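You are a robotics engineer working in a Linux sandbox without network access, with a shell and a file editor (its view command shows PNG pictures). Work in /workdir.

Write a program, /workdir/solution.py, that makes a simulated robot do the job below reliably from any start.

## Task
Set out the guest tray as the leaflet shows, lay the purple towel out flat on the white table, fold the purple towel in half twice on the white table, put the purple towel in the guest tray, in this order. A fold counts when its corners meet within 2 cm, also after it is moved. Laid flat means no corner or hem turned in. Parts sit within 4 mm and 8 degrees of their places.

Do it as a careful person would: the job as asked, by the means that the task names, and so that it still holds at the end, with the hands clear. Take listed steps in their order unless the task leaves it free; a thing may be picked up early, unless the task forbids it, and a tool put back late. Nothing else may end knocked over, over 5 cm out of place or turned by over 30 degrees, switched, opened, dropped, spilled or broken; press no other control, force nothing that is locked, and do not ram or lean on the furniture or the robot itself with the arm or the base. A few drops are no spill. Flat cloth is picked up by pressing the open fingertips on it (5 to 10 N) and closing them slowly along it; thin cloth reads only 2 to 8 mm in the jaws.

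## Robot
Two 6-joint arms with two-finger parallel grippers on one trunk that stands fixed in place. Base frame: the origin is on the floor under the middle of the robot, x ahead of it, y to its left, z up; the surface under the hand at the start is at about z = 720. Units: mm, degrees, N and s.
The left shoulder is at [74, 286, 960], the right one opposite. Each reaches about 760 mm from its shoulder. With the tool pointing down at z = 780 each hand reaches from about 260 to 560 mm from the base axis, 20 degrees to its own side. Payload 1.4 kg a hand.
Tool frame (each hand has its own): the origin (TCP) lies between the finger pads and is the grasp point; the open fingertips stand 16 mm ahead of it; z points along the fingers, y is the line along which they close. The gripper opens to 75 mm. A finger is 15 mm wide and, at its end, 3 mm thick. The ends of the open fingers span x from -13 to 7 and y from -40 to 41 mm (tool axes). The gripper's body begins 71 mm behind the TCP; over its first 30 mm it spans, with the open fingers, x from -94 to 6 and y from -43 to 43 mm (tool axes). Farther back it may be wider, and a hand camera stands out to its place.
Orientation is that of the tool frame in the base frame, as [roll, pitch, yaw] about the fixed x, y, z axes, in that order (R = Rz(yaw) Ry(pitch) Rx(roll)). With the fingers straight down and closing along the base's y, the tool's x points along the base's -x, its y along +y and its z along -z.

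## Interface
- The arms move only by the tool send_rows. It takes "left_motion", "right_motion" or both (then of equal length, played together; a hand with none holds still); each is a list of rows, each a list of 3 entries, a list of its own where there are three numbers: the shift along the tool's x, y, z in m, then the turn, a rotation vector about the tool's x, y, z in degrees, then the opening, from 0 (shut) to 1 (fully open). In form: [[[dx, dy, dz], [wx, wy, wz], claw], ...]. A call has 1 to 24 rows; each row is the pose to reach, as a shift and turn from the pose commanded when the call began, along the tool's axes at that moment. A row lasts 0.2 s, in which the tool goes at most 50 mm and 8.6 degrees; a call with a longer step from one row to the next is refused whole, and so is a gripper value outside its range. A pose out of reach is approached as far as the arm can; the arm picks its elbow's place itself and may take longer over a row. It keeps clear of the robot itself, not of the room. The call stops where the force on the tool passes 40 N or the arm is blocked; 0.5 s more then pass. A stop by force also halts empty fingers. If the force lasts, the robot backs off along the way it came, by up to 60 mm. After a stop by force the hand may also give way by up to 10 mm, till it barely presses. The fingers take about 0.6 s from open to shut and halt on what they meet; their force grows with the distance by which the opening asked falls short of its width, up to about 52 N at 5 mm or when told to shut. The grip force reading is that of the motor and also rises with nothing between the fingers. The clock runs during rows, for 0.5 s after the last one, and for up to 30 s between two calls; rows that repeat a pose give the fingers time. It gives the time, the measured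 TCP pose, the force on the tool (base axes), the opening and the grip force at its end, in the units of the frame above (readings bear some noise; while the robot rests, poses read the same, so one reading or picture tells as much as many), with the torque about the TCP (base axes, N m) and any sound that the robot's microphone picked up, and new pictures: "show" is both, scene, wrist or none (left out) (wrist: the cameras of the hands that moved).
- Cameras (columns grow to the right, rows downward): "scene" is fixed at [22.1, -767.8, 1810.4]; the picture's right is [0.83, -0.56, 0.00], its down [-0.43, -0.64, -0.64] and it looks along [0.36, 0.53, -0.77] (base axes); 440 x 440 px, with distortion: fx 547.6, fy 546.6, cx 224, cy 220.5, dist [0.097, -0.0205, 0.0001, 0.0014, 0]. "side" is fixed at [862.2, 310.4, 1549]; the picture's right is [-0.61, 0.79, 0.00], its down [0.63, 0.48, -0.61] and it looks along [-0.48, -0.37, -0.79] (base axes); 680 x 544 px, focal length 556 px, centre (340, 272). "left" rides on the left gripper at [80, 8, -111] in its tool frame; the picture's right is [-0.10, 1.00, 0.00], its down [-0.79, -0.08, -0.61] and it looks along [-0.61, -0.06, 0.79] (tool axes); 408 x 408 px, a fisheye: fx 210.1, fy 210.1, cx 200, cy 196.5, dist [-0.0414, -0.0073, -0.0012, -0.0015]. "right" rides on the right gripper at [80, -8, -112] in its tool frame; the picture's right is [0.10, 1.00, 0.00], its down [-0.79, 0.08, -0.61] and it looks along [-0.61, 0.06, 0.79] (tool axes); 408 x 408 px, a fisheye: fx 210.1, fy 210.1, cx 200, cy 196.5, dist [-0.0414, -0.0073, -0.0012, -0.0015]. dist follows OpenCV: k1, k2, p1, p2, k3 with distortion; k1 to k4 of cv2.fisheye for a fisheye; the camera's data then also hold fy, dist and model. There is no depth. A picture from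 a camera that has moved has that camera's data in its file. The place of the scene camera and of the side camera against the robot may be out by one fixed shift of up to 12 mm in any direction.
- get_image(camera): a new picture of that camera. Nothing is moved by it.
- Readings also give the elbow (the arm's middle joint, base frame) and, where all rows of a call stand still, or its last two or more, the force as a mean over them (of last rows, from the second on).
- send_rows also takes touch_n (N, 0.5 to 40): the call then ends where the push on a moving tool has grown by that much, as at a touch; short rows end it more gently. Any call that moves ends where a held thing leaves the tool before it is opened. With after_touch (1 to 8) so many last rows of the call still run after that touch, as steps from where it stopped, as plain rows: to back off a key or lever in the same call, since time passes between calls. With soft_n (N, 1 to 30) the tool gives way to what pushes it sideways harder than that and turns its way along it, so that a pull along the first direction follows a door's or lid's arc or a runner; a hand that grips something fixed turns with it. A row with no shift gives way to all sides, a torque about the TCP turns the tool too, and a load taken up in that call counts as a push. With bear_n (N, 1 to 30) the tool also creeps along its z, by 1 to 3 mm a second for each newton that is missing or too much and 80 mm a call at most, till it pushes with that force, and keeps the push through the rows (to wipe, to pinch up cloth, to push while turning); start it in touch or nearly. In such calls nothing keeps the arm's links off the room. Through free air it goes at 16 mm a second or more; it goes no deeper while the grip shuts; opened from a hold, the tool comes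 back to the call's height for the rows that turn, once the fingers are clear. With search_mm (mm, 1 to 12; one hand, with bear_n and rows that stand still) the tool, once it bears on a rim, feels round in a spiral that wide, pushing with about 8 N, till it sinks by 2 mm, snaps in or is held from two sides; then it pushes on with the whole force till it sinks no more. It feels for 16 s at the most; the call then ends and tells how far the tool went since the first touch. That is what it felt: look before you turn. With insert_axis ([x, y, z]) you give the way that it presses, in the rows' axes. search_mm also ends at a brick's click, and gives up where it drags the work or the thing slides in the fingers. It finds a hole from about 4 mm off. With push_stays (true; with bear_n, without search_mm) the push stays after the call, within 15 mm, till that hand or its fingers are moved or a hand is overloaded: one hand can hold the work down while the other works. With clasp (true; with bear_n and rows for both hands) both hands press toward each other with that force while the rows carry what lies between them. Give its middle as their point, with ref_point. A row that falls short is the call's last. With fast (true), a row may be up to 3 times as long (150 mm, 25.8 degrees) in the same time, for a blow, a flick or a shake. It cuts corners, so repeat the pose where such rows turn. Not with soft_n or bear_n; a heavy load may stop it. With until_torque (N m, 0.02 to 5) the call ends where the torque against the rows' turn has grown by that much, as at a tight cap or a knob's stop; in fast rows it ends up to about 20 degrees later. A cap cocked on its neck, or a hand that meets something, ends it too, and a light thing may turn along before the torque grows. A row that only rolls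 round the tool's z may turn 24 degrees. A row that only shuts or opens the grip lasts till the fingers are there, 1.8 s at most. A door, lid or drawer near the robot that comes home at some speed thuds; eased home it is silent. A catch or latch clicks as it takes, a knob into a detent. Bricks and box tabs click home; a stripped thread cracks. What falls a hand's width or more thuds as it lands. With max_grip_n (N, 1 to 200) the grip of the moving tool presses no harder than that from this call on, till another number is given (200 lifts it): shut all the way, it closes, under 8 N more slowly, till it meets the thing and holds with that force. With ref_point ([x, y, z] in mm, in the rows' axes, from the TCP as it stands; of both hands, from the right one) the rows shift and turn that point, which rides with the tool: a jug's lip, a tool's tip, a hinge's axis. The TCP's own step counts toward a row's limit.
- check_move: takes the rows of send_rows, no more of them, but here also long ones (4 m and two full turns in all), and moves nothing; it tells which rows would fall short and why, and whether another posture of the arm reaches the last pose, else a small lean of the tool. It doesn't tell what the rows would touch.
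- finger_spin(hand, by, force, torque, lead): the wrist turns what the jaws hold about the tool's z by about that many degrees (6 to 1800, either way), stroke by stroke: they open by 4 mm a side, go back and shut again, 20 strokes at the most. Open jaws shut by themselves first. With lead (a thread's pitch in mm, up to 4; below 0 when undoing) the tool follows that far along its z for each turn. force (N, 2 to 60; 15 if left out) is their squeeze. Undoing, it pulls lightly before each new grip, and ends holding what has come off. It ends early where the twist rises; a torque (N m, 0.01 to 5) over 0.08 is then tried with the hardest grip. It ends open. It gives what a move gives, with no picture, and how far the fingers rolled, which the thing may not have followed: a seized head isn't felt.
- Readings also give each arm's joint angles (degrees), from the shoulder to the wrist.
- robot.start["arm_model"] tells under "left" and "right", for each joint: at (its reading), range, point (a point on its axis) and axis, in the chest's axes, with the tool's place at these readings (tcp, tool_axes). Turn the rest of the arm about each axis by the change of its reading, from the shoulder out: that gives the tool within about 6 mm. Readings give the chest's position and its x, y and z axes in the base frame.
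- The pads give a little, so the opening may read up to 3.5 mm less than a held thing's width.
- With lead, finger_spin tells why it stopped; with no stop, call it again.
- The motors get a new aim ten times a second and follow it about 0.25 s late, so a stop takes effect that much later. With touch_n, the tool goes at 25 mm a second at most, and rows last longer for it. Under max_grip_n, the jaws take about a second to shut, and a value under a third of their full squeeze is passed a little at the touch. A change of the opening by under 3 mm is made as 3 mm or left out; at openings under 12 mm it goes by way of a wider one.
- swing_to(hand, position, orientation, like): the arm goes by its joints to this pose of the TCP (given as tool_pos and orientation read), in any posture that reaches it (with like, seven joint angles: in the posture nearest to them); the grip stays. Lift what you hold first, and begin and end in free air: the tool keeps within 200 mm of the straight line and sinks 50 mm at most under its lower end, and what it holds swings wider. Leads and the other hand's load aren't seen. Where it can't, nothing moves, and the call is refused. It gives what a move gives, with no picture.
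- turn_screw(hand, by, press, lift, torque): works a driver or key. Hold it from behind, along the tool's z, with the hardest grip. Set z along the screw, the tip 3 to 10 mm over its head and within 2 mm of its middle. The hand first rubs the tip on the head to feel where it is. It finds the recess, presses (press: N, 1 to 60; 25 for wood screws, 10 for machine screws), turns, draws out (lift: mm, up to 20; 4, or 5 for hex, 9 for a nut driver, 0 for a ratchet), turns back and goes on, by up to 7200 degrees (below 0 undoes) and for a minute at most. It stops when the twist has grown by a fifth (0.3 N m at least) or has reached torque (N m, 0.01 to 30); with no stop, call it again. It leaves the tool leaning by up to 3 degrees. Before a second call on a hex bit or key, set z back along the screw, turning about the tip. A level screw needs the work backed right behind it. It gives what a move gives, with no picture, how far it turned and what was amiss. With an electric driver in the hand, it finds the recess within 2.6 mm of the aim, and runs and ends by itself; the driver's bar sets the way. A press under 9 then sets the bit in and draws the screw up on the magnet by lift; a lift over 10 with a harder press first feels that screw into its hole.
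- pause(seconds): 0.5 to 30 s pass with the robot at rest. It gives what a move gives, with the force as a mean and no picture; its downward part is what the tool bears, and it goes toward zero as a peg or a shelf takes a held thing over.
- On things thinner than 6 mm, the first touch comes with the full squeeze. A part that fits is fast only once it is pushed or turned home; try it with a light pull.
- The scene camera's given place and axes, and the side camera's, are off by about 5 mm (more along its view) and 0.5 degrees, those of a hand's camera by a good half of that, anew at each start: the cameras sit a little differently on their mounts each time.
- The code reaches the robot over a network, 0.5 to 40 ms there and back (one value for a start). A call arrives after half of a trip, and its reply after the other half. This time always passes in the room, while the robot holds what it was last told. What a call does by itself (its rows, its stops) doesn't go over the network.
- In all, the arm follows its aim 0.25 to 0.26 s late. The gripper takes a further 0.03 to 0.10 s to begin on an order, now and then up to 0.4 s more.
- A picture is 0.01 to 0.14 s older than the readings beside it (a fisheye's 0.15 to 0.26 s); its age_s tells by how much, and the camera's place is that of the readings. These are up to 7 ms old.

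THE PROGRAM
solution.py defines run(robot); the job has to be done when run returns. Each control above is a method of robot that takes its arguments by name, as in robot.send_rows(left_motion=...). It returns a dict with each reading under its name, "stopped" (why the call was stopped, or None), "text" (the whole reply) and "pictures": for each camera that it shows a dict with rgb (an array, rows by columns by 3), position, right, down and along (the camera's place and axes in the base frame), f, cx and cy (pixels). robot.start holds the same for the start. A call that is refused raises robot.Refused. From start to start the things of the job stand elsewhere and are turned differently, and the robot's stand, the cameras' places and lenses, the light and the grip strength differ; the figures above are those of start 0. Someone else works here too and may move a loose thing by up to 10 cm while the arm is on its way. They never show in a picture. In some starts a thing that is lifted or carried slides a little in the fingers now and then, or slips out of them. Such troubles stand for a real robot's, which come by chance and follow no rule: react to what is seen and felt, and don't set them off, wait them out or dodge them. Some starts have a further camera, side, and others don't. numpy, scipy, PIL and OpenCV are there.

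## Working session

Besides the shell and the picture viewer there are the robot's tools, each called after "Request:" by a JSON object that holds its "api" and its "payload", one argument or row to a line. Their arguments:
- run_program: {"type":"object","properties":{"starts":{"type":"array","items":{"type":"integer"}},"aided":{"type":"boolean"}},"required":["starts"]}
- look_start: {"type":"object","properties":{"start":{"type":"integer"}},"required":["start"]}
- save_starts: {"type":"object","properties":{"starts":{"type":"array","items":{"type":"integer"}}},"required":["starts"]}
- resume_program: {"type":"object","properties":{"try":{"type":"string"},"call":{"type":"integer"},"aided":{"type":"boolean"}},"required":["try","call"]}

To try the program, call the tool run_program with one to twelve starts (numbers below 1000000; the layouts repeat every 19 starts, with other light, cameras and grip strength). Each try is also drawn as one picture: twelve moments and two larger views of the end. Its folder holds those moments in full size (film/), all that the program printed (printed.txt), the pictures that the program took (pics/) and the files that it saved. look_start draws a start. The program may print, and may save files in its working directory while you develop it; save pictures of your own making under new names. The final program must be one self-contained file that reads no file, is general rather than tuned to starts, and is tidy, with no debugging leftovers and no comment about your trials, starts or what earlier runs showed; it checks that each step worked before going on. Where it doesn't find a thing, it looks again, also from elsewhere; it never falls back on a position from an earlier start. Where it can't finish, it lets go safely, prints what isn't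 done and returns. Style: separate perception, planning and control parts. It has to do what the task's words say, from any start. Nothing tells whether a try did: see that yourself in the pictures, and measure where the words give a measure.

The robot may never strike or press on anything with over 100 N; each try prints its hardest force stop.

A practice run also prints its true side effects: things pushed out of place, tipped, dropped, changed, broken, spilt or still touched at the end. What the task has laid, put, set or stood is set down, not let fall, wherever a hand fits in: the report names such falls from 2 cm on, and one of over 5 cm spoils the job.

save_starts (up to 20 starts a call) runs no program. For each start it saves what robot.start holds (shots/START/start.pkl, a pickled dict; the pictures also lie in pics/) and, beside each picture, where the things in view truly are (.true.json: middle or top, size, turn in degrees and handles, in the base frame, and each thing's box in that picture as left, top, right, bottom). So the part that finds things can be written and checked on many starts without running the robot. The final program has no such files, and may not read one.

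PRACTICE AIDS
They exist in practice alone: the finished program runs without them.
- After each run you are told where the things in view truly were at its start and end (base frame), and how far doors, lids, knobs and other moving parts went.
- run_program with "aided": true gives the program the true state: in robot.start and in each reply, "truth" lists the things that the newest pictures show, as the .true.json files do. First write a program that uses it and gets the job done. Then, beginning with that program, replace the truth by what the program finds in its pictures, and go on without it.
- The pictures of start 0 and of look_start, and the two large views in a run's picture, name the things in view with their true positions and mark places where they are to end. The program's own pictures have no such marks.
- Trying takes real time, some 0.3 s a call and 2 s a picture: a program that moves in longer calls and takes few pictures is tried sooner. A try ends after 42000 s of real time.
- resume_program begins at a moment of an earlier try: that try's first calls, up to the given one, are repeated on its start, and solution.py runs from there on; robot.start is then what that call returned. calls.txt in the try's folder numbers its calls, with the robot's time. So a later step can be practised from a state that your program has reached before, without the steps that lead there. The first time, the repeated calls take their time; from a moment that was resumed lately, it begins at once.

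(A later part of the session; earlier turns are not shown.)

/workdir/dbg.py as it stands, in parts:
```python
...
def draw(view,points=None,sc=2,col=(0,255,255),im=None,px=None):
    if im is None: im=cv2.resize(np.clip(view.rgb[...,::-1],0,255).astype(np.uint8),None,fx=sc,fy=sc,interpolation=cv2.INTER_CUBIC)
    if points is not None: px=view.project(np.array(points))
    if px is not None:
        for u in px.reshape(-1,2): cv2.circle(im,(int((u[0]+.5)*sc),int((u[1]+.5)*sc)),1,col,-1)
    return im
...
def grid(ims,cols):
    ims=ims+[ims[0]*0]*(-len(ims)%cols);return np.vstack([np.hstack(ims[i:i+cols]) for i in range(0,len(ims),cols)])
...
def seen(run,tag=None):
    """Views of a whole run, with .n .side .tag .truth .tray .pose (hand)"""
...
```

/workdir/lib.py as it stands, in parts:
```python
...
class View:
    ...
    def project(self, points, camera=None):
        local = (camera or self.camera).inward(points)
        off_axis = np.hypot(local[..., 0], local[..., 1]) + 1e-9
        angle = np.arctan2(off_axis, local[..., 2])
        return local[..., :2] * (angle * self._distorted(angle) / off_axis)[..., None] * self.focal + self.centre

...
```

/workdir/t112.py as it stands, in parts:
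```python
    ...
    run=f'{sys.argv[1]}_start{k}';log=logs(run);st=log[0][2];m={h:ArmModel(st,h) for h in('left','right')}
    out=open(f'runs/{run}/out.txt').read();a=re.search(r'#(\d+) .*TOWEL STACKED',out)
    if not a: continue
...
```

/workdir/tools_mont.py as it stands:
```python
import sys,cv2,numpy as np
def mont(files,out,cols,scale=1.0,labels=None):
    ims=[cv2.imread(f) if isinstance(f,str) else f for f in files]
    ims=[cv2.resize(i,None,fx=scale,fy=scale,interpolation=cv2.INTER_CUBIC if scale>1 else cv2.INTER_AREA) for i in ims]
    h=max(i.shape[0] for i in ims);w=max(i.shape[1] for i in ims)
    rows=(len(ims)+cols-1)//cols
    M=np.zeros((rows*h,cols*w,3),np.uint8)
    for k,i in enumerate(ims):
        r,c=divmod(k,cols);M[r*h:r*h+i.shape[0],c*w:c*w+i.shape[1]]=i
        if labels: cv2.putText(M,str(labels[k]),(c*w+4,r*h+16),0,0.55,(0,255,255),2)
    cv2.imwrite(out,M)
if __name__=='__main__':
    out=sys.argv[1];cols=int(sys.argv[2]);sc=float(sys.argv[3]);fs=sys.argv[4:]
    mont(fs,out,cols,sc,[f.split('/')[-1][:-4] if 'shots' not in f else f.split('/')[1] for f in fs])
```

Request:
{"api": "run_program", "payload": {
  "starts": [171,172,173,174,175,176,177,178,179,180,181,182],
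  "aided": true
}}

```text
start 171: the program ran to its end; ended at 260 s after 166 calls; force stops 0; side effects: none; picture: runs/047_start171/film.png
truly, at the start (base frame, mm): small shampoo bottle middle [465.0, -385.0, 770.0], turned -83.0 degrees; small conditioner bottle middle [530.0, -315.0, 770.0], turned -84.0 degrees; small body wash bottle middle [530.0, -385.0, 770.0], turned -97.0 degrees; small lotion bottle middle [465.0, -315.0, 770.0], turned -97.0 degrees; china soap dish middle [375.0, -323.0, 736.0], turned -88.0 degrees; guest soap middle [290.0, -395.0, 739.0], turned -92.0 degrees; cotton pad jar middle [387.0, -403.0, 756.0], turned -90.0 degrees; wooden jar lid middle [278.0, -320.0, 737.0], turned -88.0 degrees; purple towel middle [584.0, 277.0, 733.0], its own corners [[713.0, 147.0, 727.0], [669.0, 414.0, 723.0], [427.0, 391.0, 725.0], [495.0, 143.0, 723.0]], 53% lying open; white table top [615.0, -260.0, 720.0], turned -90.0 degrees; guest tray top [405.0, -55.0, 734.0], turned -90.0 degrees; bamboo guest tray middle [405.0, -112.0, 741.0], turned -90.0 degrees; green work board middle [395.0, -190.0, 724.0], turned -90.0 degrees
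truly, at the end (base frame, mm): small shampoo bottle middle [465.0, -385.0, 770.0], turned -83.0 degrees; small conditioner bottle middle [530.0, -315.0, 770.0], turned -84.0 degrees; small body wash bottle middle [530.0, -385.0, 770.0], turned -97.0 degrees; small lotion bottle middle [465.0, -315.0, 770.0], turned -97.0 degrees; china soap dish middle [375.0, -323.0, 736.0], turned -88.0 degrees; guest soap middle [290.0, -395.0, 739.0], turned -92.0 degrees; cotton pad jar middle [387.0, -403.0, 756.0], turned -90.0 degrees; wooden jar lid middle [278.0, -320.0, 737.0], turned -88.0 degrees; purple towel middle [402.0, -55.0, 747.0], its own corners [[485.0, 19.0, 758.0], [486.0, 17.0, 737.0], [484.0, 17.0, 743.0], [484.0, 23.0, 749.0]], 25% lying open; white table top [615.0, -260.0, 720.0], turned -90.0 degrees; guest tray top [405.0, -55.0, 734.0], turned -90.0 degrees; bamboo guest tray middle [405.0, -112.0, 741.0], turned -90.0 degrees; green work board middle [395.0, -190.0, 724.0], turned -90.0 degrees; guest tray leaflet middle [755.0, -262.0, 853.0], turned -97.0 degrees

start 172: the program ran to its end; ended at 286 s after 191 calls; force stops 0; side effects: none; picture: runs/047_start172/film.png
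truly, at the start (base frame, mm): small shampoo bottle middle [420.0, -409.0, 770.0], turned 45.0 degrees; small conditioner bottle middle [495.0, -301.0, 770.0], turned 177.0 degrees; small body wash bottle middle [480.0, -385.0, 770.0], turned -97.0 degrees; small lotion bottle middle [396.0, -299.0, 770.0], turned -4.0 degrees; china soap dish middle [325.0, -323.0, 736.0], turned -88.0 degrees; guest soap middle [240.0, -395.0, 739.0], turned -92.0 degrees; cotton pad jar middle [337.0, -403.0, 756.0], turned -90.0 degrees; wooden jar lid middle [228.0, -320.0, 737.0], turned -88.0 degrees; purple towel middle [547.0, 276.0, 733.0], its own corners [[581.0, 96.0, 727.0], [695.0, 342.0, 723.0], [482.0, 459.0, 725.0], [399.0, 215.0, 723.0]], 54% lying open; white table top [565.0, -260.0, 720.0], turned -90.0 degrees; guest tray top [355.0, -55.0, 734.0], turned -90.0 degrees; bamboo guest tray middle [355.0, -112.0, 741.0], turned -90.0 degrees; green work board middle [345.0, -190.0, 724.0], turned -90.0 degrees
truly, at the end (base frame, mm): small shampoo bottle middle [420.0, -409.0, 770.0], turned 45.0 degrees; small conditioner bottle middle [495.0, -301.0, 770.0], turned 177.0 degrees; small body wash bottle middle [480.0, -385.0, 770.0], turned -97.0 degrees; small lotion bottle middle [396.0, -299.0, 770.0], turned -4.0 degrees; china soap dish middle [325.0, -323.0, 736.0], turned -88.0 degrees; guest soap middle [240.0, -395.0, 739.0], turned -92.0 degrees; cotton pad jar middle [337.0, -403.0, 756.0], turned -90.0 degrees; wooden jar lid middle [228.0, -320.0, 737.0], turned -88.0 degrees; purple towel middle [357.0, -46.0, 746.0], its own corners [[446.0, 28.0, 754.0], [440.0, 32.0, 737.0], [435.0, 32.0, 743.0], [436.0, 39.0, 759.0]], 26% lying open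; white table top [565.0, -260.0, 720.0], turned -90.0 degrees; guest tray top [355.0, -55.0, 734.0], turned -90.0 degrees; bamboo guest tray middle [355.0, -112.0, 741.0], turned -90.0 degrees; green work board middle [345.0, -190.0, 724.0], turned -90.0 degrees; guest tray leaflet middle [648.0, -135.0, 853.0], turned -89.0 degrees

start 173: the program ran to its end; ended at 267 s after 170 calls; force stops 0; side effects: none; picture: runs/047_start173/film.png
truly, at the start (base frame, mm): small shampoo bottle middle [415.0, -435.0, 770.0], turned -83.0 degrees; small conditioner bottle middle [488.0, -356.0, 770.0], turned -94.0 degrees; small body wash bottle middle [480.0, -435.0, 770.0], turned -97.0 degrees; small lotion bottle middle [415.0, -365.0, 770.0], turned -97.0 degrees; china soap dish middle [325.0, -373.0, 736.0], turned -88.0 degrees; guest soap middle [240.0, -445.0, 739.0], turned -92.0 degrees; cotton pad jar middle [354.0, -460.0, 756.0], turned -68.0 degrees; wooden jar lid middle [228.0, -370.0, 737.0], turned -88.0 degrees; purple towel middle [569.0, 234.0, 733.0], its own corners [[618.0, 57.0, 727.0], [711.0, 312.0, 723.0], [489.0, 411.0, 725.0], [426.0, 160.0, 723.0]], 54% lying open; white table top [565.0, -310.0, 720.0], turned -90.0 degrees; guest tray top [355.0, -105.0, 734.0], turned -90.0 degrees; bamboo guest tray middle [355.0, -162.0, 741.0], turned -90.0 degrees; green work board middle [345.0, -240.0, 724.0], turned -90.0 degrees
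truly, at the end (base frame, mm): small shampoo bottle middle [415.0, -435.0, 770.0], turned -83.0 degrees; small conditioner bottle middle [488.0, -356.0, 770.0], turned -94.0 degrees; small body wash bottle middle [480.0, -435.0, 770.0], turned -97.0 degrees; small lotion bottle middle [415.0, -365.0, 770.0], turned -97.0 degrees; china soap dish middle [325.0, -373.0, 736.0], turned -88.0 degrees; guest soap middle [240.0, -445.0, 739.0], turned -92.0 degrees; cotton pad jar middle [354.0, -460.0, 756.0], turned -68.0 degrees; wooden jar lid middle [228.0, -370.0, 737.0], turned -88.0 degrees; purple towel middle [356.0, -94.0, 748.0], its own corners [[448.0, -28.0, 761.0], [450.0, -31.0, 737.0], [442.0, -23.0, 741.0], [445.0, -28.0, 752.0]], 24% lying open; white table top [565.0, -310.0, 720.0], turned -90.0 degrees; guest tray top [355.0, -105.0, 734.0], turned -90.0 degrees; bamboo guest tray middle [355.0, -162.0, 741.0], turned -90.0 degrees; green work board middle [345.0, -240.0, 724.0], turned -90.0 degrees; guest tray leaflet middle [666.0, -341.0, 853.0], turned -91.0 degrees

start 174: the program ran to its end; ended at 250 s after 155 calls; force stops 0; side effects: none; picture: runs/047_start174/film.png
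truly, at the start (base frame, mm): small shampoo bottle middle [415.0, -535.0, 770.0], turned -83.0 degrees; small conditioner bottle middle [472.0, -473.0, 770.0], turned -117.0 degrees; small body wash bottle middle [494.0, -548.0, 770.0], turned 58.0 degrees; small lotion bottle middle [415.0, -465.0, 770.0], turned -97.0 degrees; china soap dish middle [325.0, -473.0, 736.0], turned -88.0 degrees; guest soap middle [240.0, -545.0, 739.0], turned -92.0 degrees; cotton pad jar middle [308.0, -548.0, 756.0], turned 90.0 degrees; wooden jar lid middle [228.0, -470.0, 737.0], turned -88.0 degrees; purple towel middle [564.0, 101.0, 733.0], its own corners [[630.0, -70.0, 727.0], [697.0, 193.0, 723.0], [466.0, 270.0, 725.0], [429.0, 14.0, 723.0]], 54% lying open; white table top [565.0, -410.0, 720.0], turned -90.0 degrees; guest tray top [355.0, -205.0, 734.0], turned -90.0 degrees; green work board middle [345.0, -340.0, 724.0], turned -90.0 degrees; bamboo guest tray middle [355.0, -262.0, 741.0], turned -90.0 degrees; guest tray leaflet middle [680.0, -424.0, 853.0], turned -94.0 degrees
truly, at the end (base frame, mm): small shampoo bottle middle [415.0, -535.0, 770.0], turned -83.0 degrees; small conditioner bottle middle [472.0, -473.0, 770.0], turned -117.0 degrees; small body wash bottle middle [494.0, -548.0, 770.0], turned 58.0 degrees; small lotion bottle middle [415.0, -465.0, 770.0], turned -97.0 degrees; china soap dish middle [325.0, -473.0, 736.0], turned -88.0 degrees; guest soap middle [240.0, -545.0, 739.0], turned -92.0 degrees; cotton pad jar middle [308.0, -548.0, 756.0], turned 90.0 degrees; wooden jar lid middle [228.0, -470.0, 737.0], turned -88.0 degrees; purple towel middle [351.0, -206.0, 749.0], its own corners [[447.0, -151.0, 744.0], [421.0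, -144.0, 737.0], [432.0, -167.0, 739.0], [457.0, -156.0, 737.0]], 25% lying open; white table top [565.0, -410.0, 720.0], turned -90.0 degrees; guest tray top [355.0, -205.0, 734.0], turned -90.0 degrees; bamboo guest tray middle [355.0, -262.0, 741.0], turned -90.0 degrees; green work board middle [345.0, -340.0, 724.0], turned -90.0 degrees; guest tray leaflet middle [680.0, -424.0, 853.0], turned -94.0 degrees

start 175: the program ran to its end; ended at 265 s after 166 calls; force stops 0; side effects: none; picture: runs/047_start175/film.png
truly, at the start (base frame, mm): small shampoo bottle middle [416.0, -413.0, 770.0], turned -79.0 degrees; small conditioner bottle middle [493.0, -369.0, 770.0], turned -118.0 degrees; small body wash bottle middle [480.0, -435.0, 770.0], turned -97.0 degrees; small lotion bottle middle [415.0, -365.0, 770.0], turned -97.0 degrees; china soap dish middle [325.0, -373.0, 736.0], turned -88.0 degrees; guest soap middle [240.0, -445.0, 739.0], turned -92.0 degrees; cotton pad jar middle [337.0, -453.0, 756.0], turned -90.0 degrees; wooden jar lid middle [228.0, -370.0, 737.0], turned -88.0 degrees; purple towel middle [539.0, 226.0, 733.0], its own corners [[567.0, 45.0, 727.0], [689.0, 288.0, 723.0], [479.0, 412.0, 725.0], [389.0, 170.0, 723.0]], 54% lying open; white table top [565.0, -310.0, 720.0], turned -90.0 degrees; guest tray top [355.0, -105.0, 734.0], turned -90.0 degrees; bamboo guest tray middle [355.0, -162.0, 741.0], turned -90.0 degrees; green work board middle [345.0, -240.0, 724.0], turned -90.0 degrees
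truly, at the end (base frame, mm): small shampoo bottle middle [416.0, -413.0, 770.0], turned -79.0 degrees; small conditioner bottle middle [493.0, -369.0, 770.0], turned -118.0 degrees; small body wash bottle middle [480.0, -435.0, 770.0], turned -97.0 degrees; small lotion bottle middle [415.0, -365.0, 770.0], turned -97.0 degrees; china soap dish middle [325.0, -373.0, 736.0], turned -88.0 degrees; guest soap middle [240.0, -445.0, 739.0], turned -92.0 degrees; cotton pad jar middle [337.0, -453.0, 756.0], turned -90.0 degrees; wooden jar lid middle [228.0, -370.0, 737.0], turned -88.0 degrees; purple towel middle [371.0, -103.0, 748.0], its own corners [[460.0, -45.0, 752.0], [451.0, -33.0, 737.0], [446.0, -35.0, 743.0], [453.0, -31.0, 747.0]], 25% lying open; white table top [565.0, -310.0, 720.0], turned -90.0 degrees; guest tray top [355.0, -105.0, 734.0], turned -90.0 degrees; bamboo guest tray middle [355.0, -162.0, 741.0], turned -90.0 degrees; green work board middle [345.0, -240.0, 724.0], turned -90.0 degrees; guest tray leaflet middle [692.0, -209.0, 853.0], turned -85.0 degrees

start 176: the program ran to its end; ended at 277 s after 178 calls; force stops 0; side effects: none; picture: runs/047_start176/film.png
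truly, at the start (base frame, mm): small shampoo bottle middle [412.0, -472.0, 770.0], turned -106.0 degrees; small conditioner bottle middle [480.0, -415.0, 770.0], turned -84.0 degrees; small body wash bottle middle [480.0, -485.0, 770.0], turned -97.0 degrees; small lotion bottle middle [415.0, -415.0, 770.0], turned -97.0 degrees; china soap dish middle [325.0, -423.0, 736.0], turned -88.0 degrees; guest soap middle [240.0, -495.0, 739.0], turned -92.0 degrees; cotton pad jar middle [337.0, -503.0, 756.0], turned -90.0 degrees; wooden jar lid middle [228.0, -420.0, 737.0], turned -88.0 degrees; purple towel middle [529.0, 171.0, 733.0], its own corners [[549.0, -11.0, 727.0], [681.0, 226.0, 723.0], [477.0, 358.0, 725.0], [376.0, 121.0, 723.0]], 54% lying open; white table top [565.0, -360.0, 720.0], turned -90.0 degrees; guest tray top [355.0, -155.0, 734.0], turned -90.0 degrees; bamboo guest tray middle [355.0, -212.0, 741.0], turned -90.0 degrees; green work board middle [345.0, -290.0, 724.0], turned -90.0 degrees
truly, at the end (base frame, mm): small shampoo bottle middle [412.0, -472.0, 770.0], turned -106.0 degrees; small conditioner bottle middle [480.0, -415.0, 770.0], turned -84.0 degrees; small body wash bottle middle [480.0, -485.0, 770.0], turned -97.0 degrees; small lotion bottle middle [415.0, -415.0, 770.0], turned -97.0 degrees; china soap dish middle [325.0, -423.0, 736.0], turned -88.0 degrees; guest soap middle [240.0, -495.0, 739.0], turned -92.0 degrees; cotton pad jar middle [337.0, -503.0, 756.0], turned -90.0 degrees; wooden jar lid middle [228.0, -420.0, 737.0], turned -88.0 degrees; purple towel middle [365.0, -152.0, 746.0], its own corners [[461.0, -98.0, 751.0], [451.0, -84.0, 737.0], [444.0, -76.0, 741.0], [456.0, -78.0, 745.0]],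 26% lying open; white table top [565.0, -360.0, 720.0], turned -90.0 degrees; guest tray top [355.0, -155.0, 734.0], turned -90.0 degrees; bamboo guest tray middle [355.0, -212.0, 741.0], turned -90.0 degrees; green work board middle [345.0, -290.0, 724.0], turned -90.0 degrees; guest tray leaflet middle [673.0, -268.0, 853.0], turned -99.0 degrees

start 177: the program ran to its end; ended at 260 s after 163 calls; force stops 0; side effects: none; picture: runs/047_start177/film.png
truly, at the start (base frame, mm): small shampoo bottle middle [419.0, -410.0, 770.0], turned 89.0 degrees; small conditioner bottle middle [480.0, -365.0, 770.0], turned -84.0 degrees; small body wash bottle middle [480.0, -435.0, 770.0], turned -97.0 degrees; small lotion bottle middle [415.0, -365.0, 770.0], turned -97.0 degrees; china soap dish middle [325.0, -373.0, 736.0], turned -88.0 degrees; guest soap middle [240.0, -445.0, 739.0], turned -92.0 degrees; cotton pad jar middle [352.0, -469.0, 756.0], turned -22.0 degrees; wooden jar lid middle [228.0, -370.0, 737.0], turned -88.0 degrees; purple towel middle [524.0, 222.0, 733.0], its own corners [[579.0, 47.0, 727.0], [663.0, 305.0, 723.0], [438.0, 396.0, 725.0], [384.0, 144.0, 723.0]], 54% lying open; white table top [565.0, -310.0, 720.0], turned -90.0 degrees; guest tray top [355.0, -105.0, 734.0], turned -90.0 degrees; bamboo guest tray middle [355.0, -162.0, 741.0], turned -90.0 degrees; green work board middle [345.0, -240.0, 724.0], turned -90.0 degrees
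truly, at the end (base frame, mm): small shampoo bottle middle [419.0, -410.0, 770.0], turned 89.0 degrees; small conditioner bottle middle [480.0, -365.0, 770.0], turned -84.0 degrees; small body wash bottle middle [480.0, -435.0, 770.0], turned -97.0 degrees; small lotion bottle middle [415.0, -365.0, 770.0], turned -97.0 degrees; china soap dish middle [325.0, -373.0, 736.0], turned -88.0 degrees; guest soap middle [240.0, -445.0, 739.0], turned -92.0 degrees; cotton pad jar middle [352.0, -469.0, 756.0], turned -22.0 degrees; wooden jar lid middle [228.0, -370.0, 737.0], turned -88.0 degrees; purple towel middle [363.0, -93.0, 748.0], its own corners [[446.0, -29.0, 755.0], [454.0, -30.0, 737.0], [444.0, -24.0, 742.0], [445.0, -18.0, 746.0]], 25% lying open; white table top [565.0, -310.0, 720.0], turned -90.0 degrees; guest tray top [355.0, -105.0, 734.0], turned -90.0 degrees; bamboo guest tray middle [355.0, -162.0, 741.0], turned -90.0 degrees; green work board middle [345.0, -240.0, 724.0], turned -90.0 degrees; guest tray leaflet middle [678.0, -303.0, 853.0], turned -97.0 degrees

start 178: the program ran to its end; ended at 298 s after 196 calls; force stops 0; side effects: none; picture: runs/047_start178/film.png
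truly, at the start (base frame, mm): small shampoo bottle middle [402.0, -365.0, 770.0], turned -173.0 degrees; small conditioner bottle middle [480.0, -265.0, 770.0], turned -84.0 degrees; small body wash bottle middle [480.0, -335.0, 770.0], turned -97.0 degrees; small lotion bottle middle [415.0, -265.0, 770.0], turned -97.0 degrees; china soap dish middle [325.0, -273.0, 736.0], turned -88.0 degrees; guest soap middle [240.0, -345.0, 739.0], turned -92.0 degrees; cotton pad jar middle [337.0, -353.0, 756.0], turned -90.0 degrees; wooden jar lid middle [228.0, -270.0, 737.0], turned -88.0 degrees; purple towel middle [464.0, 329.0, 733.0], its own corners [[498.0, 149.0, 727.0], [612.0, 396.0, 723.0], [398.0, 512.0, 725.0], [316.0, 268.0, 723.0]], 54% lying open; white table top [565.0, -210.0, 720.0], turned -90.0 degrees; guest tray top [355.0, -5.0, 734.0], turned -90.0 degrees; bamboo guest tray middle [355.0, -62.0, 741.0], turned -90.0 degrees; green work board middle [345.0, -140.0, 724.0], turned -90.0 degrees
truly, at the end (base frame, mm): small shampoo bottle middle [402.0, -365.0, 770.0], turned -173.0 degrees; small conditioner bottle middle [480.0, -265.0, 770.0], turned -84.0 degrees; small body wash bottle middle [480.0, -335.0, 770.0], turned -97.0 degrees; small lotion bottle middle [415.0, -265.0, 770.0], turned -97.0 degrees; china soap dish middle [325.0, -273.0, 736.0], turned -88.0 degrees; guest soap middle [240.0, -345.0, 739.0], turned -92.0 degrees; cotton pad jar middle [337.0, -353.0, 756.0], turned -90.0 degrees; wooden jar lid middle [228.0, -270.0, 737.0], turned -88.0 degrees; purple towel middle [361.0, -3.0, 749.0], its own corners [[427.0, 69.0, 757.0], [444.0, 81.0, 737.0], [434.0, 82.0, 742.0], [411.0, 69.0, 751.0]], 24% lying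 open; white table top [565.0, -210.0, 720.0], turned -90.0 degrees; guest tray top [355.0, -5.0, 734.0], turned -90.0 degrees; bamboo guest tray middle [355.0, -62.0, 741.0], turned -90.0 degrees; green work board middle [345.0, -140.0, 724.0], turned -90.0 degrees; guest tray leaflet middle [671.0, -221.0, 853.0], turned -104.0 degrees

start 179: the program ran to its end; ended at 264 s after 171 calls; force stops 0; side effects: none; picture: runs/047_start179/film.png
truly, at the start (base frame, mm): small shampoo bottle middle [415.0, -435.0, 770.0], turned -83.0 degrees; small conditioner bottle middle [480.0, -365.0, 770.0], turned -84.0 degrees; small body wash bottle middle [480.0, -435.0, 770.0], turned -97.0 degrees; small lotion bottle middle [415.0, -365.0, 770.0], turned -97.0 degrees; china soap dish middle [325.0, -373.0, 736.0], turned -88.0 degrees; guest soap middle [266.0, -464.0, 739.0], turned 86.0 degrees; cotton pad jar middle [337.0, -453.0, 756.0], turned -90.0 degrees; wooden jar lid middle [228.0, -370.0, 737.0], turned -88.0 degrees; purple towel middle [510.0, 218.0, 733.0], its own corners [[566.0, 43.0, 727.0], [649.0, 301.0, 723.0], [423.0, 392.0, 725.0], [370.0, 139.0, 723.0]], 54% lying open; white table top [565.0, -310.0, 720.0], turned -90.0 degrees; guest tray top [355.0, -105.0, 734.0], turned -90.0 degrees; bamboo guest tray middle [355.0, -162.0, 741.0], turned -90.0 degrees; green work board middle [345.0, -240.0, 724.0], turned -90.0 degrees
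truly, at the end (base frame, mm): small shampoo bottle middle [415.0, -435.0, 770.0], turned -83.0 degrees; small conditioner bottle middle [480.0, -365.0, 770.0], turned -84.0 degrees; small body wash bottle middle [480.0, -435.0, 770.0], turned -97.0 degrees; small lotion bottle middle [415.0, -365.0, 770.0], turned -97.0 degrees; china soap dish middle [325.0, -373.0, 736.0], turned -88.0 degrees; guest soap middle [266.0, -464.0, 739.0], turned 86.0 degrees; cotton pad jar middle [337.0, -453.0, 756.0], turned -90.0 degrees; wooden jar lid middle [228.0, -370.0, 737.0], turned -88.0 degrees; purple towel middle [357.0, -101.0, 748.0], its own corners [[454.0, -52.0, 748.0], [421.0, -52.0, 737.0], [441.0, -48.0, 740.0], [455.0, -35.0, 741.0]], 26% lying open; white table top [565.0, -310.0, 720.0], turned -90.0 degrees; guest tray top [355.0, -105.0, 734.0], turned -90.0 degrees; bamboo guest tray middle [355.0, -162.0, 741.0], turned -90.0 degrees; green work board middle [345.0, -240.0, 724.0], turned -90.0 degrees; guest tray leaflet middle [675.0, -307.0, 853.0], turned -103.0 degrees

start 180: the program ran to its end; ended at 288 s after 188 calls; force stops 0; side effects: none; picture: runs/047_start180/film.png
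truly, at the start (base frame, mm): small shampoo bottle middle [515.0, -335.0, 770.0], turned -83.0 degrees; small conditioner bottle middle [580.0, -265.0, 770.0], turned -84.0 degrees; small body wash bottle middle [580.0, -335.0, 770.0], turned -97.0 degrees; small lotion bottle middle [515.0, -265.0, 770.0], turned -97.0 degrees; china soap dish middle [425.0, -273.0, 736.0], turned -88.0 degrees; guest soap middle [367.0, -366.0, 739.0], turned 102.0 degrees; cotton pad jar middle [437.0, -353.0, 756.0], turned -90.0 degrees; wooden jar lid middle [328.0, -270.0, 737.0], turned -88.0 degrees; purple towel middle [586.0, 359.0, 733.0], its own corners [[662.0, 192.0, 727.0], [714.0, 458.0, 723.0], [479.0, 522.0, 725.0], [456.0, 265.0, 723.0]], 54% lying open; white table top [665.0, -210.0, 720.0], turned -90.0 degrees; guest tray top [455.0, -5.0, 734.0], turned -90.0 degrees; bamboo guest tray middle [455.0, -62.0, 741.0], turned -90.0 degrees; green work board middle [445.0, -140.0, 724.0], turned -90.0 degrees
truly, at the end (base frame, mm): small shampoo bottle middle [515.0, -335.0, 770.0], turned -83.0 degrees; small conditioner bottle middle [580.0, -265.0, 770.0], turned -84.0 degrees; small body wash bottle middle [580.0, -335.0, 770.0], turned -97.0 degrees; small lotion bottle middle [515.0, -265.0, 770.0], turned -97.0 degrees; china soap dish middle [425.0, -273.0, 736.0], turned -88.0 degrees; guest soap middle [367.0, -366.0, 739.0], turned 102.0 degrees; cotton pad jar middle [437.0, -353.0, 756.0], turned -90.0 degrees; wooden jar lid middle [328.0, -270.0, 737.0], turned -88.0 degrees; purple towel middle [449.0, -16.0, 752.0], its own corners [[548.0, 38.0, 737.0], [508.0, 8.0, 736.0], [528.0, 60.0, 740.0], [526.0, 66.0, 763.0]], 25% lying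 open; white table top [665.0, -210.0, 720.0], turned -90.0 degrees; guest tray top [455.0, -5.0, 734.0], turned -90.0 degrees; bamboo guest tray middle [455.0, -62.0, 741.0], turned -90.0 degrees; green work board middle [445.0, -140.0, 724.0], turned -90.0 degrees; guest tray leaflet middle [742.0, -105.0, 853.0], turned -89.0 degrees

start 181: the program ran to its end; ended at 285 s after 192 calls; force stops 0; side effects: none; picture: runs/047_start181/film.png
truly, at the start (base frame, mm): small shampoo bottle middle [421.0, -505.0, 770.0], turned -33.0 degrees; small conditioner bottle middle [480.0, -415.0, 770.0], turned -84.0 degrees; small body wash bottle middle [480.0, -485.0, 770.0], turned -97.0 degrees; small lotion bottle middle [415.0, -415.0, 770.0], turned -97.0 degrees; china soap dish middle [325.0, -423.0, 736.0], turned -88.0 degrees; guest soap middle [240.0, -495.0, 739.0], turned -92.0 degrees; cotton pad jar middle [337.0, -503.0, 756.0], turned -90.0 degrees; wooden jar lid middle [228.0, -420.0, 737.0], turned -88.0 degrees; purple towel middle [490.0, 188.0, 733.0], its own corners [[517.0, 7.0, 727.0], [640.0, 249.0, 723.0], [431.0, 374.0, 725.0], [340.0, 132.0, 723.0]], 54% lying open; white table top [565.0, -360.0, 720.0], turned -90.0 degrees; guest tray top [355.0, -155.0, 734.0], turned -90.0 degrees; bamboo guest tray middle [355.0, -212.0, 741.0], turned -90.0 degrees; green work board middle [345.0, -290.0, 724.0], turned -90.0 degrees
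truly, at the end (base frame, mm): small shampoo bottle middle [421.0, -505.0, 770.0], turned -33.0 degrees; small conditioner bottle middle [480.0, -415.0, 770.0], turned -84.0 degrees; small body wash bottle middle [480.0, -485.0, 770.0], turned -97.0 degrees; small lotion bottle middle [415.0, -415.0, 770.0], turned -97.0 degrees; china soap dish middle [325.0, -423.0, 736.0], turned -88.0 degrees; guest soap middle [240.0, -495.0, 739.0], turned -92.0 degrees; cotton pad jar middle [337.0, -503.0, 756.0], turned -90.0 degrees; wooden jar lid middle [228.0, -420.0, 737.0], turned -88.0 degrees; purple towel middle [363.0, -147.0, 748.0], its own corners [[453.0, -83.0, 752.0], [453.0, -83.0, 737.0], [445.0, -76.0, 742.0], [440.0, -73.0, 747.0]], 25% lying open; white table top [565.0, -360.0, 720.0], turned -90.0 degrees; guest tray top [355.0, -155.0, 734.0], turned -90.0 degrees; bamboo guest tray middle [355.0, -212.0, 741.0], turned -90.0 degrees; green work board middle [345.0, -290.0, 724.0], turned -90.0 degrees; guest tray leaflet middle [639.0, -300.0, 853.0], turned -88.0 degrees

start 182: the program ran to its end; ended at 261 s after 165 calls; force stops 0; side effects: none; picture: runs/047_start182/film.png
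truly, at the start (base frame, mm): small shampoo bottle middle [427.0, -461.0, 770.0], turned 150.0 degrees; small conditioner bottle middle [480.0, -365.0, 770.0], turned -84.0 degrees; small body wash bottle middle [403.0, -410.0, 770.0], turned -3.0 degrees; small lotion bottle middle [415.0, -365.0, 770.0], turned -97.0 degrees; china soap dish middle [325.0, -373.0, 736.0], turned -88.0 degrees; guest soap middle [240.0, -445.0, 739.0], turned -92.0 degrees; cotton pad jar middle [337.0, -453.0, 756.0], turned -90.0 degrees; wooden jar lid middle [228.0, -370.0, 737.0], turned -88.0 degrees; purple towel middle [565.0, 237.0, 733.0], its own corners [[585.0, 55.0, 727.0], [717.0, 292.0, 723.0], [513.0, 424.0, 725.0], [412.0, 187.0, 723.0]], 54% lying open; white table top [565.0, -310.0, 720.0], turned -90.0 degrees; guest tray top [355.0, -105.0, 734.0], turned -90.0 degrees; bamboo guest tray middle [355.0, -162.0, 741.0], turned -90.0 degrees; green work board middle [345.0, -240.0, 724.0], turned -90.0 degrees; guest tray leaflet middle [652.0, -405.0, 853.0], turned -95.0 degrees
truly, at the end (base frame, mm): small shampoo bottle middle [427.0, -461.0, 770.0], turned 150.0 degrees; small conditioner bottle middle [480.0, -365.0, 770.0], turned -84.0 degrees; small body wash bottle middle [403.0, -410.0, 770.0], turned -3.0 degrees; small lotion bottle middle [415.0, -365.0, 770.0], turned -97.0 degrees; china soap dish middle [325.0, -373.0, 736.0], turned -88.0 degrees; guest soap middle [240.0, -445.0, 739.0], turned -92.0 degrees; cotton pad jar middle [337.0, -453.0, 756.0], turned -90.0 degrees; wooden jar lid middle [228.0, -370.0, 737.0], turned -88.0 degrees; purple towel middle [359.0, -98.0, 747.0], its own corners [[448.0, -33.0, 759.0], [453.0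, -44.0, 738.0], [443.0, -33.0, 741.0], [448.0, -31.0, 746.0]], 25% lying open; white table top [565.0, -310.0, 720.0], turned -90.0 degrees; guest tray top [355.0, -105.0, 734.0], turned -90.0 degrees; bamboo guest tray middle [355.0, -162.0, 741.0], turned -90.0 degrees; green work board middle [345.0, -240.0, 724.0], turned -90.0 degrees; guest tray leaflet middle [652.0, -405.0, 853.0], turned -95.0 degrees
```

```bash
cd /workdir; cat t45.py | head -40; python t45.py 047; python t115.py 047; grep -H "peeled\|STOPPED\|stopped\|reach" runs/047*/out.txt | cut -c10-170
```

```text
import sys,re,glob,numpy as np
def f(D): return str(np.round(D).astype(int).tolist()).replace(' ','').replace('],[','|').replace('[[','[').replace(']]',']')
rows=[];show=sys.argv[2].split(',') if len(sys.argv)>2 else ['FOLD2','STACKED','END']
for fn in glob.glob(f'runs/{sys.argv[1]}_start*/out.txt'):
    o=[fn.split('start')[1][:-8].rjust(3)];W=[]
    for l in open(fn):
        if 'CRASH' in l or 'STOPPED' in l: o.append(l[-40:].strip())
        if ' pinched ' in l: W.append('/'.join(re.findall(r'\] (\S+) \|',l)))
        m=re.search(r'TOWEL (\w+) (\[\[.*?\]\])',l)
        if not m: continue
        C=np.array(eval(m[2]),float)
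        if m[1]=='FOLD1':
            v=(C[1]-C[0])[:2];v/=np.linalg.norm(v);A=np.array([[v[1],-v[0],0],[v[0],v[1],0],[0,0,1]]).T
            o.append('w'+','.join(W)+' 1:'+f(np.array([C[2]-C[1],C[3]-C[0]])@A));W=[]
        elif m[1] in show:
            D=C[[1,2,3,0]]-C[1]
            D=D if m[1]!='FOLD2' else np.c_[-D[:,1],D[:,0],D[:,2]]
            H=np.linalg.norm(D[:,None,:2]-D[None,:,:2],axis=2)
            o.append(('w'+','.join(W)+' ')*bool(W)+m[1][0]+f(D[1:])+f'={H.max():.0f}');W=[]
    rows.append(' '.join(o))
print('(u hemward, v outward, z) bottom to top');print(*sorted(rows),sep='\n')
(u hemward, v outward, z) bottom to top
171 w7.1/4.1 1:[2,-12,6|0,6,17] w8.5/11.6 F[0,-7,6|1,-2,12|1,-10,24]=10 S[2,-6,6|0,-1,11|6,-9,25]=11 w10.2/7.5 E[-2,0,6|-2,6,12|-1,2,21]=6
172 w4.3/6.2 1:[-1,-3,6|1,12,14] w5.0/8.2,6.2 F[-3,3,5|-5,10,13|5,-4,22]=17 S[-4,3,5|-7,10,12|10,-5,19]=23 w11.5/14.2 E[-5,0,6|-4,7,22|6,-4,17]=15
173 w4.2/3.1 1:[1,-6,6|1,19,9] w6.3/7.5 F[-2,3,5|0,-7,14|1,-9,25]=12 S[-2,3,5|-3,-8,14|-2,-8,23]=11 w11.2/10.2 E[-8,8,4|-5,3,15|-2,3,24]=11
174 w8.2/2.8 1:[0,-2,6|-7,11,13] w7.3/9.0 F[-1,2,5|-3,9,11|0,-16,33]=25 S[-2,3,5|-2,10,10|-5,-16,33]=26 w7.7/10.8 E[11,-23,2|36,-12,0|26,-7,7]=38
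175 w4.2/3.3 1:[3,-2,5|0,14,15] w7.2/7.8 F[0,5,5|-1,-1,11|-2,-14,21]=19 S[2,5,5|-1,0,11|-9,-10,20]=19 w12.9/8.4 E[-5,-2,6|2,2,10|9,-12,15]=17
176 w7.0/5.5 1:[0,-3,6|0,8,16] w4.9/7.8,7.2 F[-2,3,5|2,1,10|-4,-21,21]=24 S[-1,4,5|2,0,10|-9,-18,21]=23 w11.3/8.1 E[-7,8,4|5,6,8|10,-14,14]=28
177 w7.2/3.0 1:[3,-6,5|-3,12,15] w8.3/8.3 F[2,-3,5|-5,9,11|-1,-8,18]=17 S[1,-2,5|-3,11,11|-4,-8,18]=19 w12.0/8.3 E[-10,6,5|-9,12,9|-8,1,18]=15
178 w4.0/5.4 1:[3,-6,5|1,16,10] w6.2/10.6 F[1,0,6|-9,-6,14|-11,-10,20]=16 S[-1,1,6|-7,-7,13|-5,-10,18]=12 w8.0/7.2,11.0 E[-10,1,5|-33,-12,14|-17,-12,20]=35
179 w6.5/2.9 1:[4,-5,6|6,16,13] w6.5/10.1 F[2,0,5|11,12,8|10,-9,16]=21 S[2,-1,5|12,9,8|8,-11,16]=20 w14.8/11.5 E[20,4,3|34,17,4|33,0,11]=38
180 w4.0/7.2 1:[-1,-6,6|3,9,11] w7.8/8.2 F[-2,-2,6|-1,3,15|8,-28,18]=32 S[-2,-2,6|-4,3,15|13,-24,17]=32 w8.3/7.2,8.6 E[20,52,4|18,58,27|40,30,1]=61
181 w4.2/4.9 1:[4,-3,4|-6,10,14] w7.0/8.2,6.6,7.0 F[0,4,5|-8,8,12|7,-17,26]=29 S[2,5,5|-6,11,11|1,-13,25]=25 w11.3/12.1 E[-8,7,5|-13,10,10|0,0,15]=16
182 w4.2/7.7 1:[-2,-4,6|-1,16,13] w6.1/11.5 F[-4,7,3|0,5,11|0,-2,27]=10 S[-2,8,3|1,5,10|-2,-1,26]=9 w9.9/9.0 E[-10,11,3|-5,13,8|-5,11,21]=15
047 171 b 5 bite 40 travel 22 z 732>730 F 10 w 8.5 | c3-c0 8 c3 -2 c0 -10 z 12 24 | raised [ 8. -2. 32.] hover [ 8. -3. 32.] [-86.  14.  60.]
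047 173 b 18 bite 40 travel 22 z 730>728 F 9 w 6.3 | c3-c0 2 c3 -7 c0 -9 z 14 25 | raised [ 6.  0. 18.] hover [ 6.  0. 18.] [-81.  10.  61.]
047 174 b 11 bite 40 travel 22 z 730>729 F 14 w 7.3 | c3-c0 25 c3 9 c0 -16 z 11 33 | raised [ 4. 19. 19.] hover [ 6. 18. 19.] [-87.  11.  66.]
047 175 b 14 bite 40 travel 21 z 731>729 F 12 w 7.2 | c3-c0 13 c3 -1 c0 -14 z 11 21 | raised [ 1. -2. 12.] hover [ 2. -2. 11.] [-91.  -2.  76.]
047 177 b 11 bite 38 travel 22 z 730>729 F 10 w 8.3 | c3-c0 17 c3 9 c0 -8 z 11 18 | raised [ 0.  3. 15.] hover [ 0.  3. 15.] [-85.  17.  74.]
047 178 b 13 bite 40 travel 25 z 727>727 F 13 w 6.2 | c3-c0 4 c3 -6 c0 -10 z 14 20 | raised [ 2. -3.  4.] hover [ 2. -4.  4.] [-86.   9.  76.]
047 179 b 15 bite 39 travel 27 z 728>727 F 11 w 6.5 | c3-c0 21 c3 12 c0 -9 z 8 16 | raised [ 1. -7. 10.] hover [ 0. -7. 10.] [-82.  28.  81.]
047 180 b 8 bite 39 travel 20 z 728>728 F 13 w 7.8 | c3-c0 31 c3 3 c0 -28 z 15 18 | raised [ 2.  9. 26.] hover [ 1.  4. 26.] [-89.   6.  68.]
047 182 b 15 bite 41 travel 25 z 729>729 F 12 w 6.1 | c3-c0 7 c3 5 c0 -2 z 11 27 | raised [ 4.  3. 20.] hover [ 5.  1. 19.] [-77.  12.  56.]
start171/out.txt:#151 t=234 w=2008 peeled 0 7.1 TRUE [[418,232,805],[448,237,772],[436,231,784],[424,234,796]] 0.2
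start172/out.txt:#176 t=260 w=2301 peeled 0 13.4 TRUE [[406,234,810],[428,229,767],[421,238,776],[412,244,795]] 0.2
start173/out.txt:#154 t=238 w=1968 peeled 0 10.5 TRUE [[417,149,814],[451,138,754],[446,151,772],[429,148,806]] 0.2
start174/out.txt:#139 t=222 w=1927 peeled 0 7.0 TRUE [[400,98,783],[428,89,723],[425,92,733],[429,99,762]] 0.18
start175/out.txt:#150 t=237 w=2015 peeled 0 12.6 TRUE [[427,125,787],[440,140,760],[438,136,770],[438,135,780]] 0.2
start176/out.txt:#162 t=250 w=2137 peeled 0 10.7 TRUE [[433,85,818],[448,107,774],[447,112,786],[448,101,785]] 0.2
start177/out.txt:#148 t=233 w=1931 peeled 0 11.5 TRUE [[438,142,824],[455,137,779],[454,140,789],[456,145,801]] 0.2
start178/out.txt:#168 t=255 w=2193 peeled 69 6.8 TRUE [[402,264,779],[419,308,723],[412,308,728],[397,268,776]] 0.22
start178/out.txt:#181 t=272 w=2412 peeled 0 10.4 TRUE [[371,272,801],[405,277,771],[397,285,781],[375,273,781]] 0.17
start179/out.txt:#155 t=236 w=2052 peeled 0 14.0 TRUE [[408,133,774],[406,146,773],[408,142,778],[424,145,777]] 0.17
start180/out.txt:#160 t=244 w=2099 peeled 45 4.1 TRUE [[435,250,770],[448,303,723],[444,298,729],[421,271,781]] 0.22
start180/out.txt:#173 t=261 w=2355 peeled 0 8.1 TRUE [[436,251,779],[458,272,778],[437,275,779],[416,270,786]] 0.19
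start181/out.txt:#177 t=259 w=2310 peeled 0 11.0 TRUE [[414,99,828],[424,106,784],[426,109,802],[418,113,816]] 0.18
start182/out.txt:#150 t=234 w=1964 peeled 0 9.6 TRUE [[410,134,819],[427,122,771],[425,137,804],[418,134,817]] 0.19
```

```bash
cd /workdir && cat t116.py; cat dbg.py | head -60; grep -n "" runs/047_start180/out.txt | sed -n '/TURNED/,/FOLD2/p' | cut -c1-190
```

```text
from dbg import *
import sys,re
ims=[]
for k in sys.argv[2:]:
    run=f'{sys.argv[1]}_start{k}';out=open(f'runs/{run}/out.txt').read()
    a=int(re.search(r'#(\d+) .*TOWEL TURNED',out)[1]);b=int(re.search(r'#(\d+) .*TOWEL FOLD2',out)[1])
    V=[v for v in seen(run) if a<v.n<=b];R=[v for v in V if v.side=='right']
    for v in R[:3]:
        im=draw(v,sc=2)[200:640,190:630].copy();cv2.putText(im,f'{k} {v.n}',(5,20),0,.7,(0,255,255),2);ims.append(im)
    v=V[-1];C=np.array(v.truth['purple towel']['own_corners']);c=C.mean(0)
    im,f=topdown(v,c[0]-170,c[0]+50,c[1]-70,c[1]+150,z=735,res=.5)
    for i,p in enumerate(C): cv2.putText(im,str(i),f(p),0,.5,(0,255,255),1)
    ims.append(im)
cv2.imwrite('tmp/a.png',cv2.resize(np.clip(grid([cv2.resize(i,(440,440)) for i in ims],4)*1.25,0,255).astype(np.uint8),None,fx=.8,fy=.8,interpolation=cv2.INTER_AREA))
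from lib import *
import pickle,glob
from tools_mont import mont
np.set_printoptions(precision=1,suppress=True,linewidth=220)
def logs(run):
    f=open(glob.glob(f'/workdir/runs/{run}/log.pkl')[0],'rb');out=[]
    while True:
        try: out.append(pickle.load(f))
        except Exception: return out
        for p in out[-1][2].get('pictures',{}).values():
            if np.ndim(p['rgb'])==1: p['rgb']=cv2.imdecode(p['rgb'],1)
class Done(Exception): pass
class Replay:
    Refused=Done
    def __init__(s,run): s.log=logs(run);s.start=s.log[0][2];s.n=0
    def __getattr__(s,name):
        def call(**kw):
            s.n+=1
            if s.n>=len(s.log) or s.log[s.n][0]!=name: raise Done(f'{s.n} {name}')
            return s.log[s.n][2]
        return call
def draw(view,points=None,sc=2,col=(0,255,255),im=None,px=None):
    if im is None: im=cv2.resize(np.clip(view.rgb[...,::-1],0,255).astype(np.uint8),None,fx=sc,fy=sc,interpolation=cv2.INTER_CUBIC)
    if points is not None: px=view.project(np.array(points))
    if px is not None:
        for u in px.reshape(-1,2): cv2.circle(im,(int((u[0]+.5)*sc),int((u[1]+.5)*sc)),1,col,-1)
    return im
def views(run):
    """[(n, side, View, true corners, hand pose)] of a run that began with begin()"""
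    import os
    fn=f'/workdir/tmp/v_{run}.pkl';log=logs(run)
    rp=Replay(run);body=Body(rp);scene=Scene(body);truth={}
    def tr(res):
        for t in res.get('truth',[]): truth[t['name']]=t
    tr(log[0][2])
    if os.path.exists(fn): saved=pickle.load(open(fn,'rb'))
    else:
        if truth: scene.tray=on_floor(truth['bamboo guest tray']['centre']);scene.board=scene.tray@on_floor(BOARD_MIDDLE)
        for n,(name,kw,res) in enumerate(log[:17]):
            if name=='get_image' and kw['camera'] in('left','right'):
                rp.n=n-1;scene.sight_tray(getattr(body,kw['camera']))
            elif n and 'clock' in res and 'left_tool_pos' in res: body.take(res)
        saved={a.side:(a.model.errors,a.mount.p,a.mount.R) for a in(body.left,body.right)};pickle.dump(saved,open(fn,'wb'))
    for a in(body.left,body.right): a.model.errors=saved[a.side][0];a.mount=Pose(*saved[a.side][1:])
    out=[]
    for n,(name,kw,res) in enumerate(log):
        tr(res)
        if 'left_joint angles' in res and name!='get_image': body.take(res)
        if n>8 and name=='get_image' and kw['camera'] in('left','right'):
            a=getattr(body,kw['camera']);rp.n=n-1
            out.append((n,a.side,a.picture(),np.array(truth['purple towel']['own_corners']) if truth else None,a.pose))
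    return out
def topdown(v,x0,x1,y0,y1,z=724,res=1.0):
    X,Y=np.meshgrid(np.arange(x1,x0,-res),np.arange(y1,y0,-res),indexing='ij');px=v.project(np.stack([X,Y,X*0+z],-1))
    im=np.clip(sample(v.rgb,px),0,255)*(0.3+0.7*v.shows(px))[...,None]
    return np.ascontiguousarray(im[...,::-1].astype(np.uint8)),(lambda p:(int((y1-p[1])/res),int((x1-p[0])/res)))
NAMES={'shampoo bottle':'small shampoo bottle','conditioner bottle':'small conditioner bottle','body wash bottle':'small body wash bottle','lotion bottle':'small lotion bottle','soap dish':'china soap dish','soap':'guest soap','jar':'cotton pad jar','lid':'wooden jar lid'}
def shots(run,tags=None,names=None):
    """views of a parts run with .tag .name .truth .n .tray"""
    log=logs(run);T=pickle.load(open(f'/workdir/runs/{run}/tags.pkl','rb'));out=[];W=[]
47:#102 t=153 w=1287 TOWEL TURNED [[306, 149, 725], [578, 163, 723], [573, 163, 729], [314, 148, 736]] sides [272   7 259  13] top 741.0 open 0.51
48:#106 t=160 w=1312 corner [306,152] [304,149] TRUE [[306,149,725],[578,163,723],[573,163,729],[314,148,736]] 0.51
49:#107 t=160 w=1314 corner [305,359] [302,358] TRUE [[306,149,725],[578,163,723],[573,163,729],[314,148,736]] 0.51
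50:#109 t=163 w=1333 touched [314,174,730] [-2,-3,6] | [316,333,727] [0,0,6] |
51:#110 t=164 w=1344 pressed [312,174,728] [-1,-4,12] | [315,334,727] [0,2,8] |
52:#111 t=165 w=1354 pressed [313,173,728] [-1,-3,13] | [315,334,727] [0,2,9] |
53:#112 t=168 w=1394 pinched [333,181,728] [-4,-2,12] 7.8 | [337,328,727] [-3,1,10] 8.2 |
54:#115 t=171 w=1453 goal [452,165] [490,178]
55:#116 t=171 w=1455 goal [442,360] [474,388] TRUE [[280,158,820],[488,175,723],[486,176,729],[282,167,846]] 0.4
56:#118 t=174 w=1493 goal [490,178] [486,173]
57:#119 t=174 w=1496 goal [474,388] [474,386] TRUE [[397,180,791],[486,174,723],[483,176,729],[398,184,817]] 0.27
58:#121 t=177 w=1530 low [1,3,2] [0,-1,0]
59:#126 t=188 w=1588 survey [[492,187],[488,357],[353,377],[347,171]] [146,136] [206,170] TRUE [[462,163,741],[490,171,723],[488,173,729],[493,172,738]] 0.27
60:#126 t=188 w=1588 TOWEL FOLD2 [[462, 163, 741], [490, 171, 723], [488, 173, 729], [493, 172, 738]] sides [34  6 10 32] top 766.0 open 0.27
```

```bash
cd /workdir && cat > t117.py <<'E'
from dbg import *
import sys,re
ims=[]
for k in sys.argv[2:]:
    run=f'{sys.argv[1]}_start{k}';out=open(f'runs/{run}/out.txt').read()
    a=int(re.search(r'#(\d+) .*TOWEL TURNED',out)[1]);b=int(re.search(r'#(\d+) .*TOWEL FOLD2',out)[1]);c=int(re.search(r'#(\d+) .*TOWEL STACKED',out)[1])
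    A=seen(run);V=[v for v in A if a<v.n<=b];R=[v for v in V if v.side=='right']
    for v in R[-2:]:
        im=draw(v,sc=2)[200:640,190:630].copy();cv2.putText(im,f'{k} {v.n}',(5,20),0,.7,(0,255,255),2);ims.append(im)
    for v in (V[-1],[v for v in A if b<v.n<=c][0],[v for v in A if v.n<=c][-1]):
        C=np.array(v.truth['purple towel']['own_corners']);c0=np.array(v.truth['purple towel']['centre']);u=v.project(c0[None])[0].astype(int)
        im=draw(v,sc=3)
        for i,p in enumerate(v.project(C)): cv2.circle(im,tuple(((p+.5)*3).astype(int).tolist()),2,[(0,0,255),(0,255,255),(0,255,0),(255,255,0)][i],-1)
        im=np.pad(im,((300,300),(300,300),(0,0)))[u[1]*3+80:u[1]*3+520,u[0]*3+80:u[0]*3+520];ims.append(im)
cv2.imwrite('tmp/a.png',cv2.resize(np.clip(grid([cv2.resize(i,(440,440)) for i in ims],5)*1.25,0,255).astype(np.uint8),None,fx=.75,fy=.75,interpolation=cv2.INTER_AREA))
E
python t117.py 047 180 176 174 179 171
```

```text
(no output)
```

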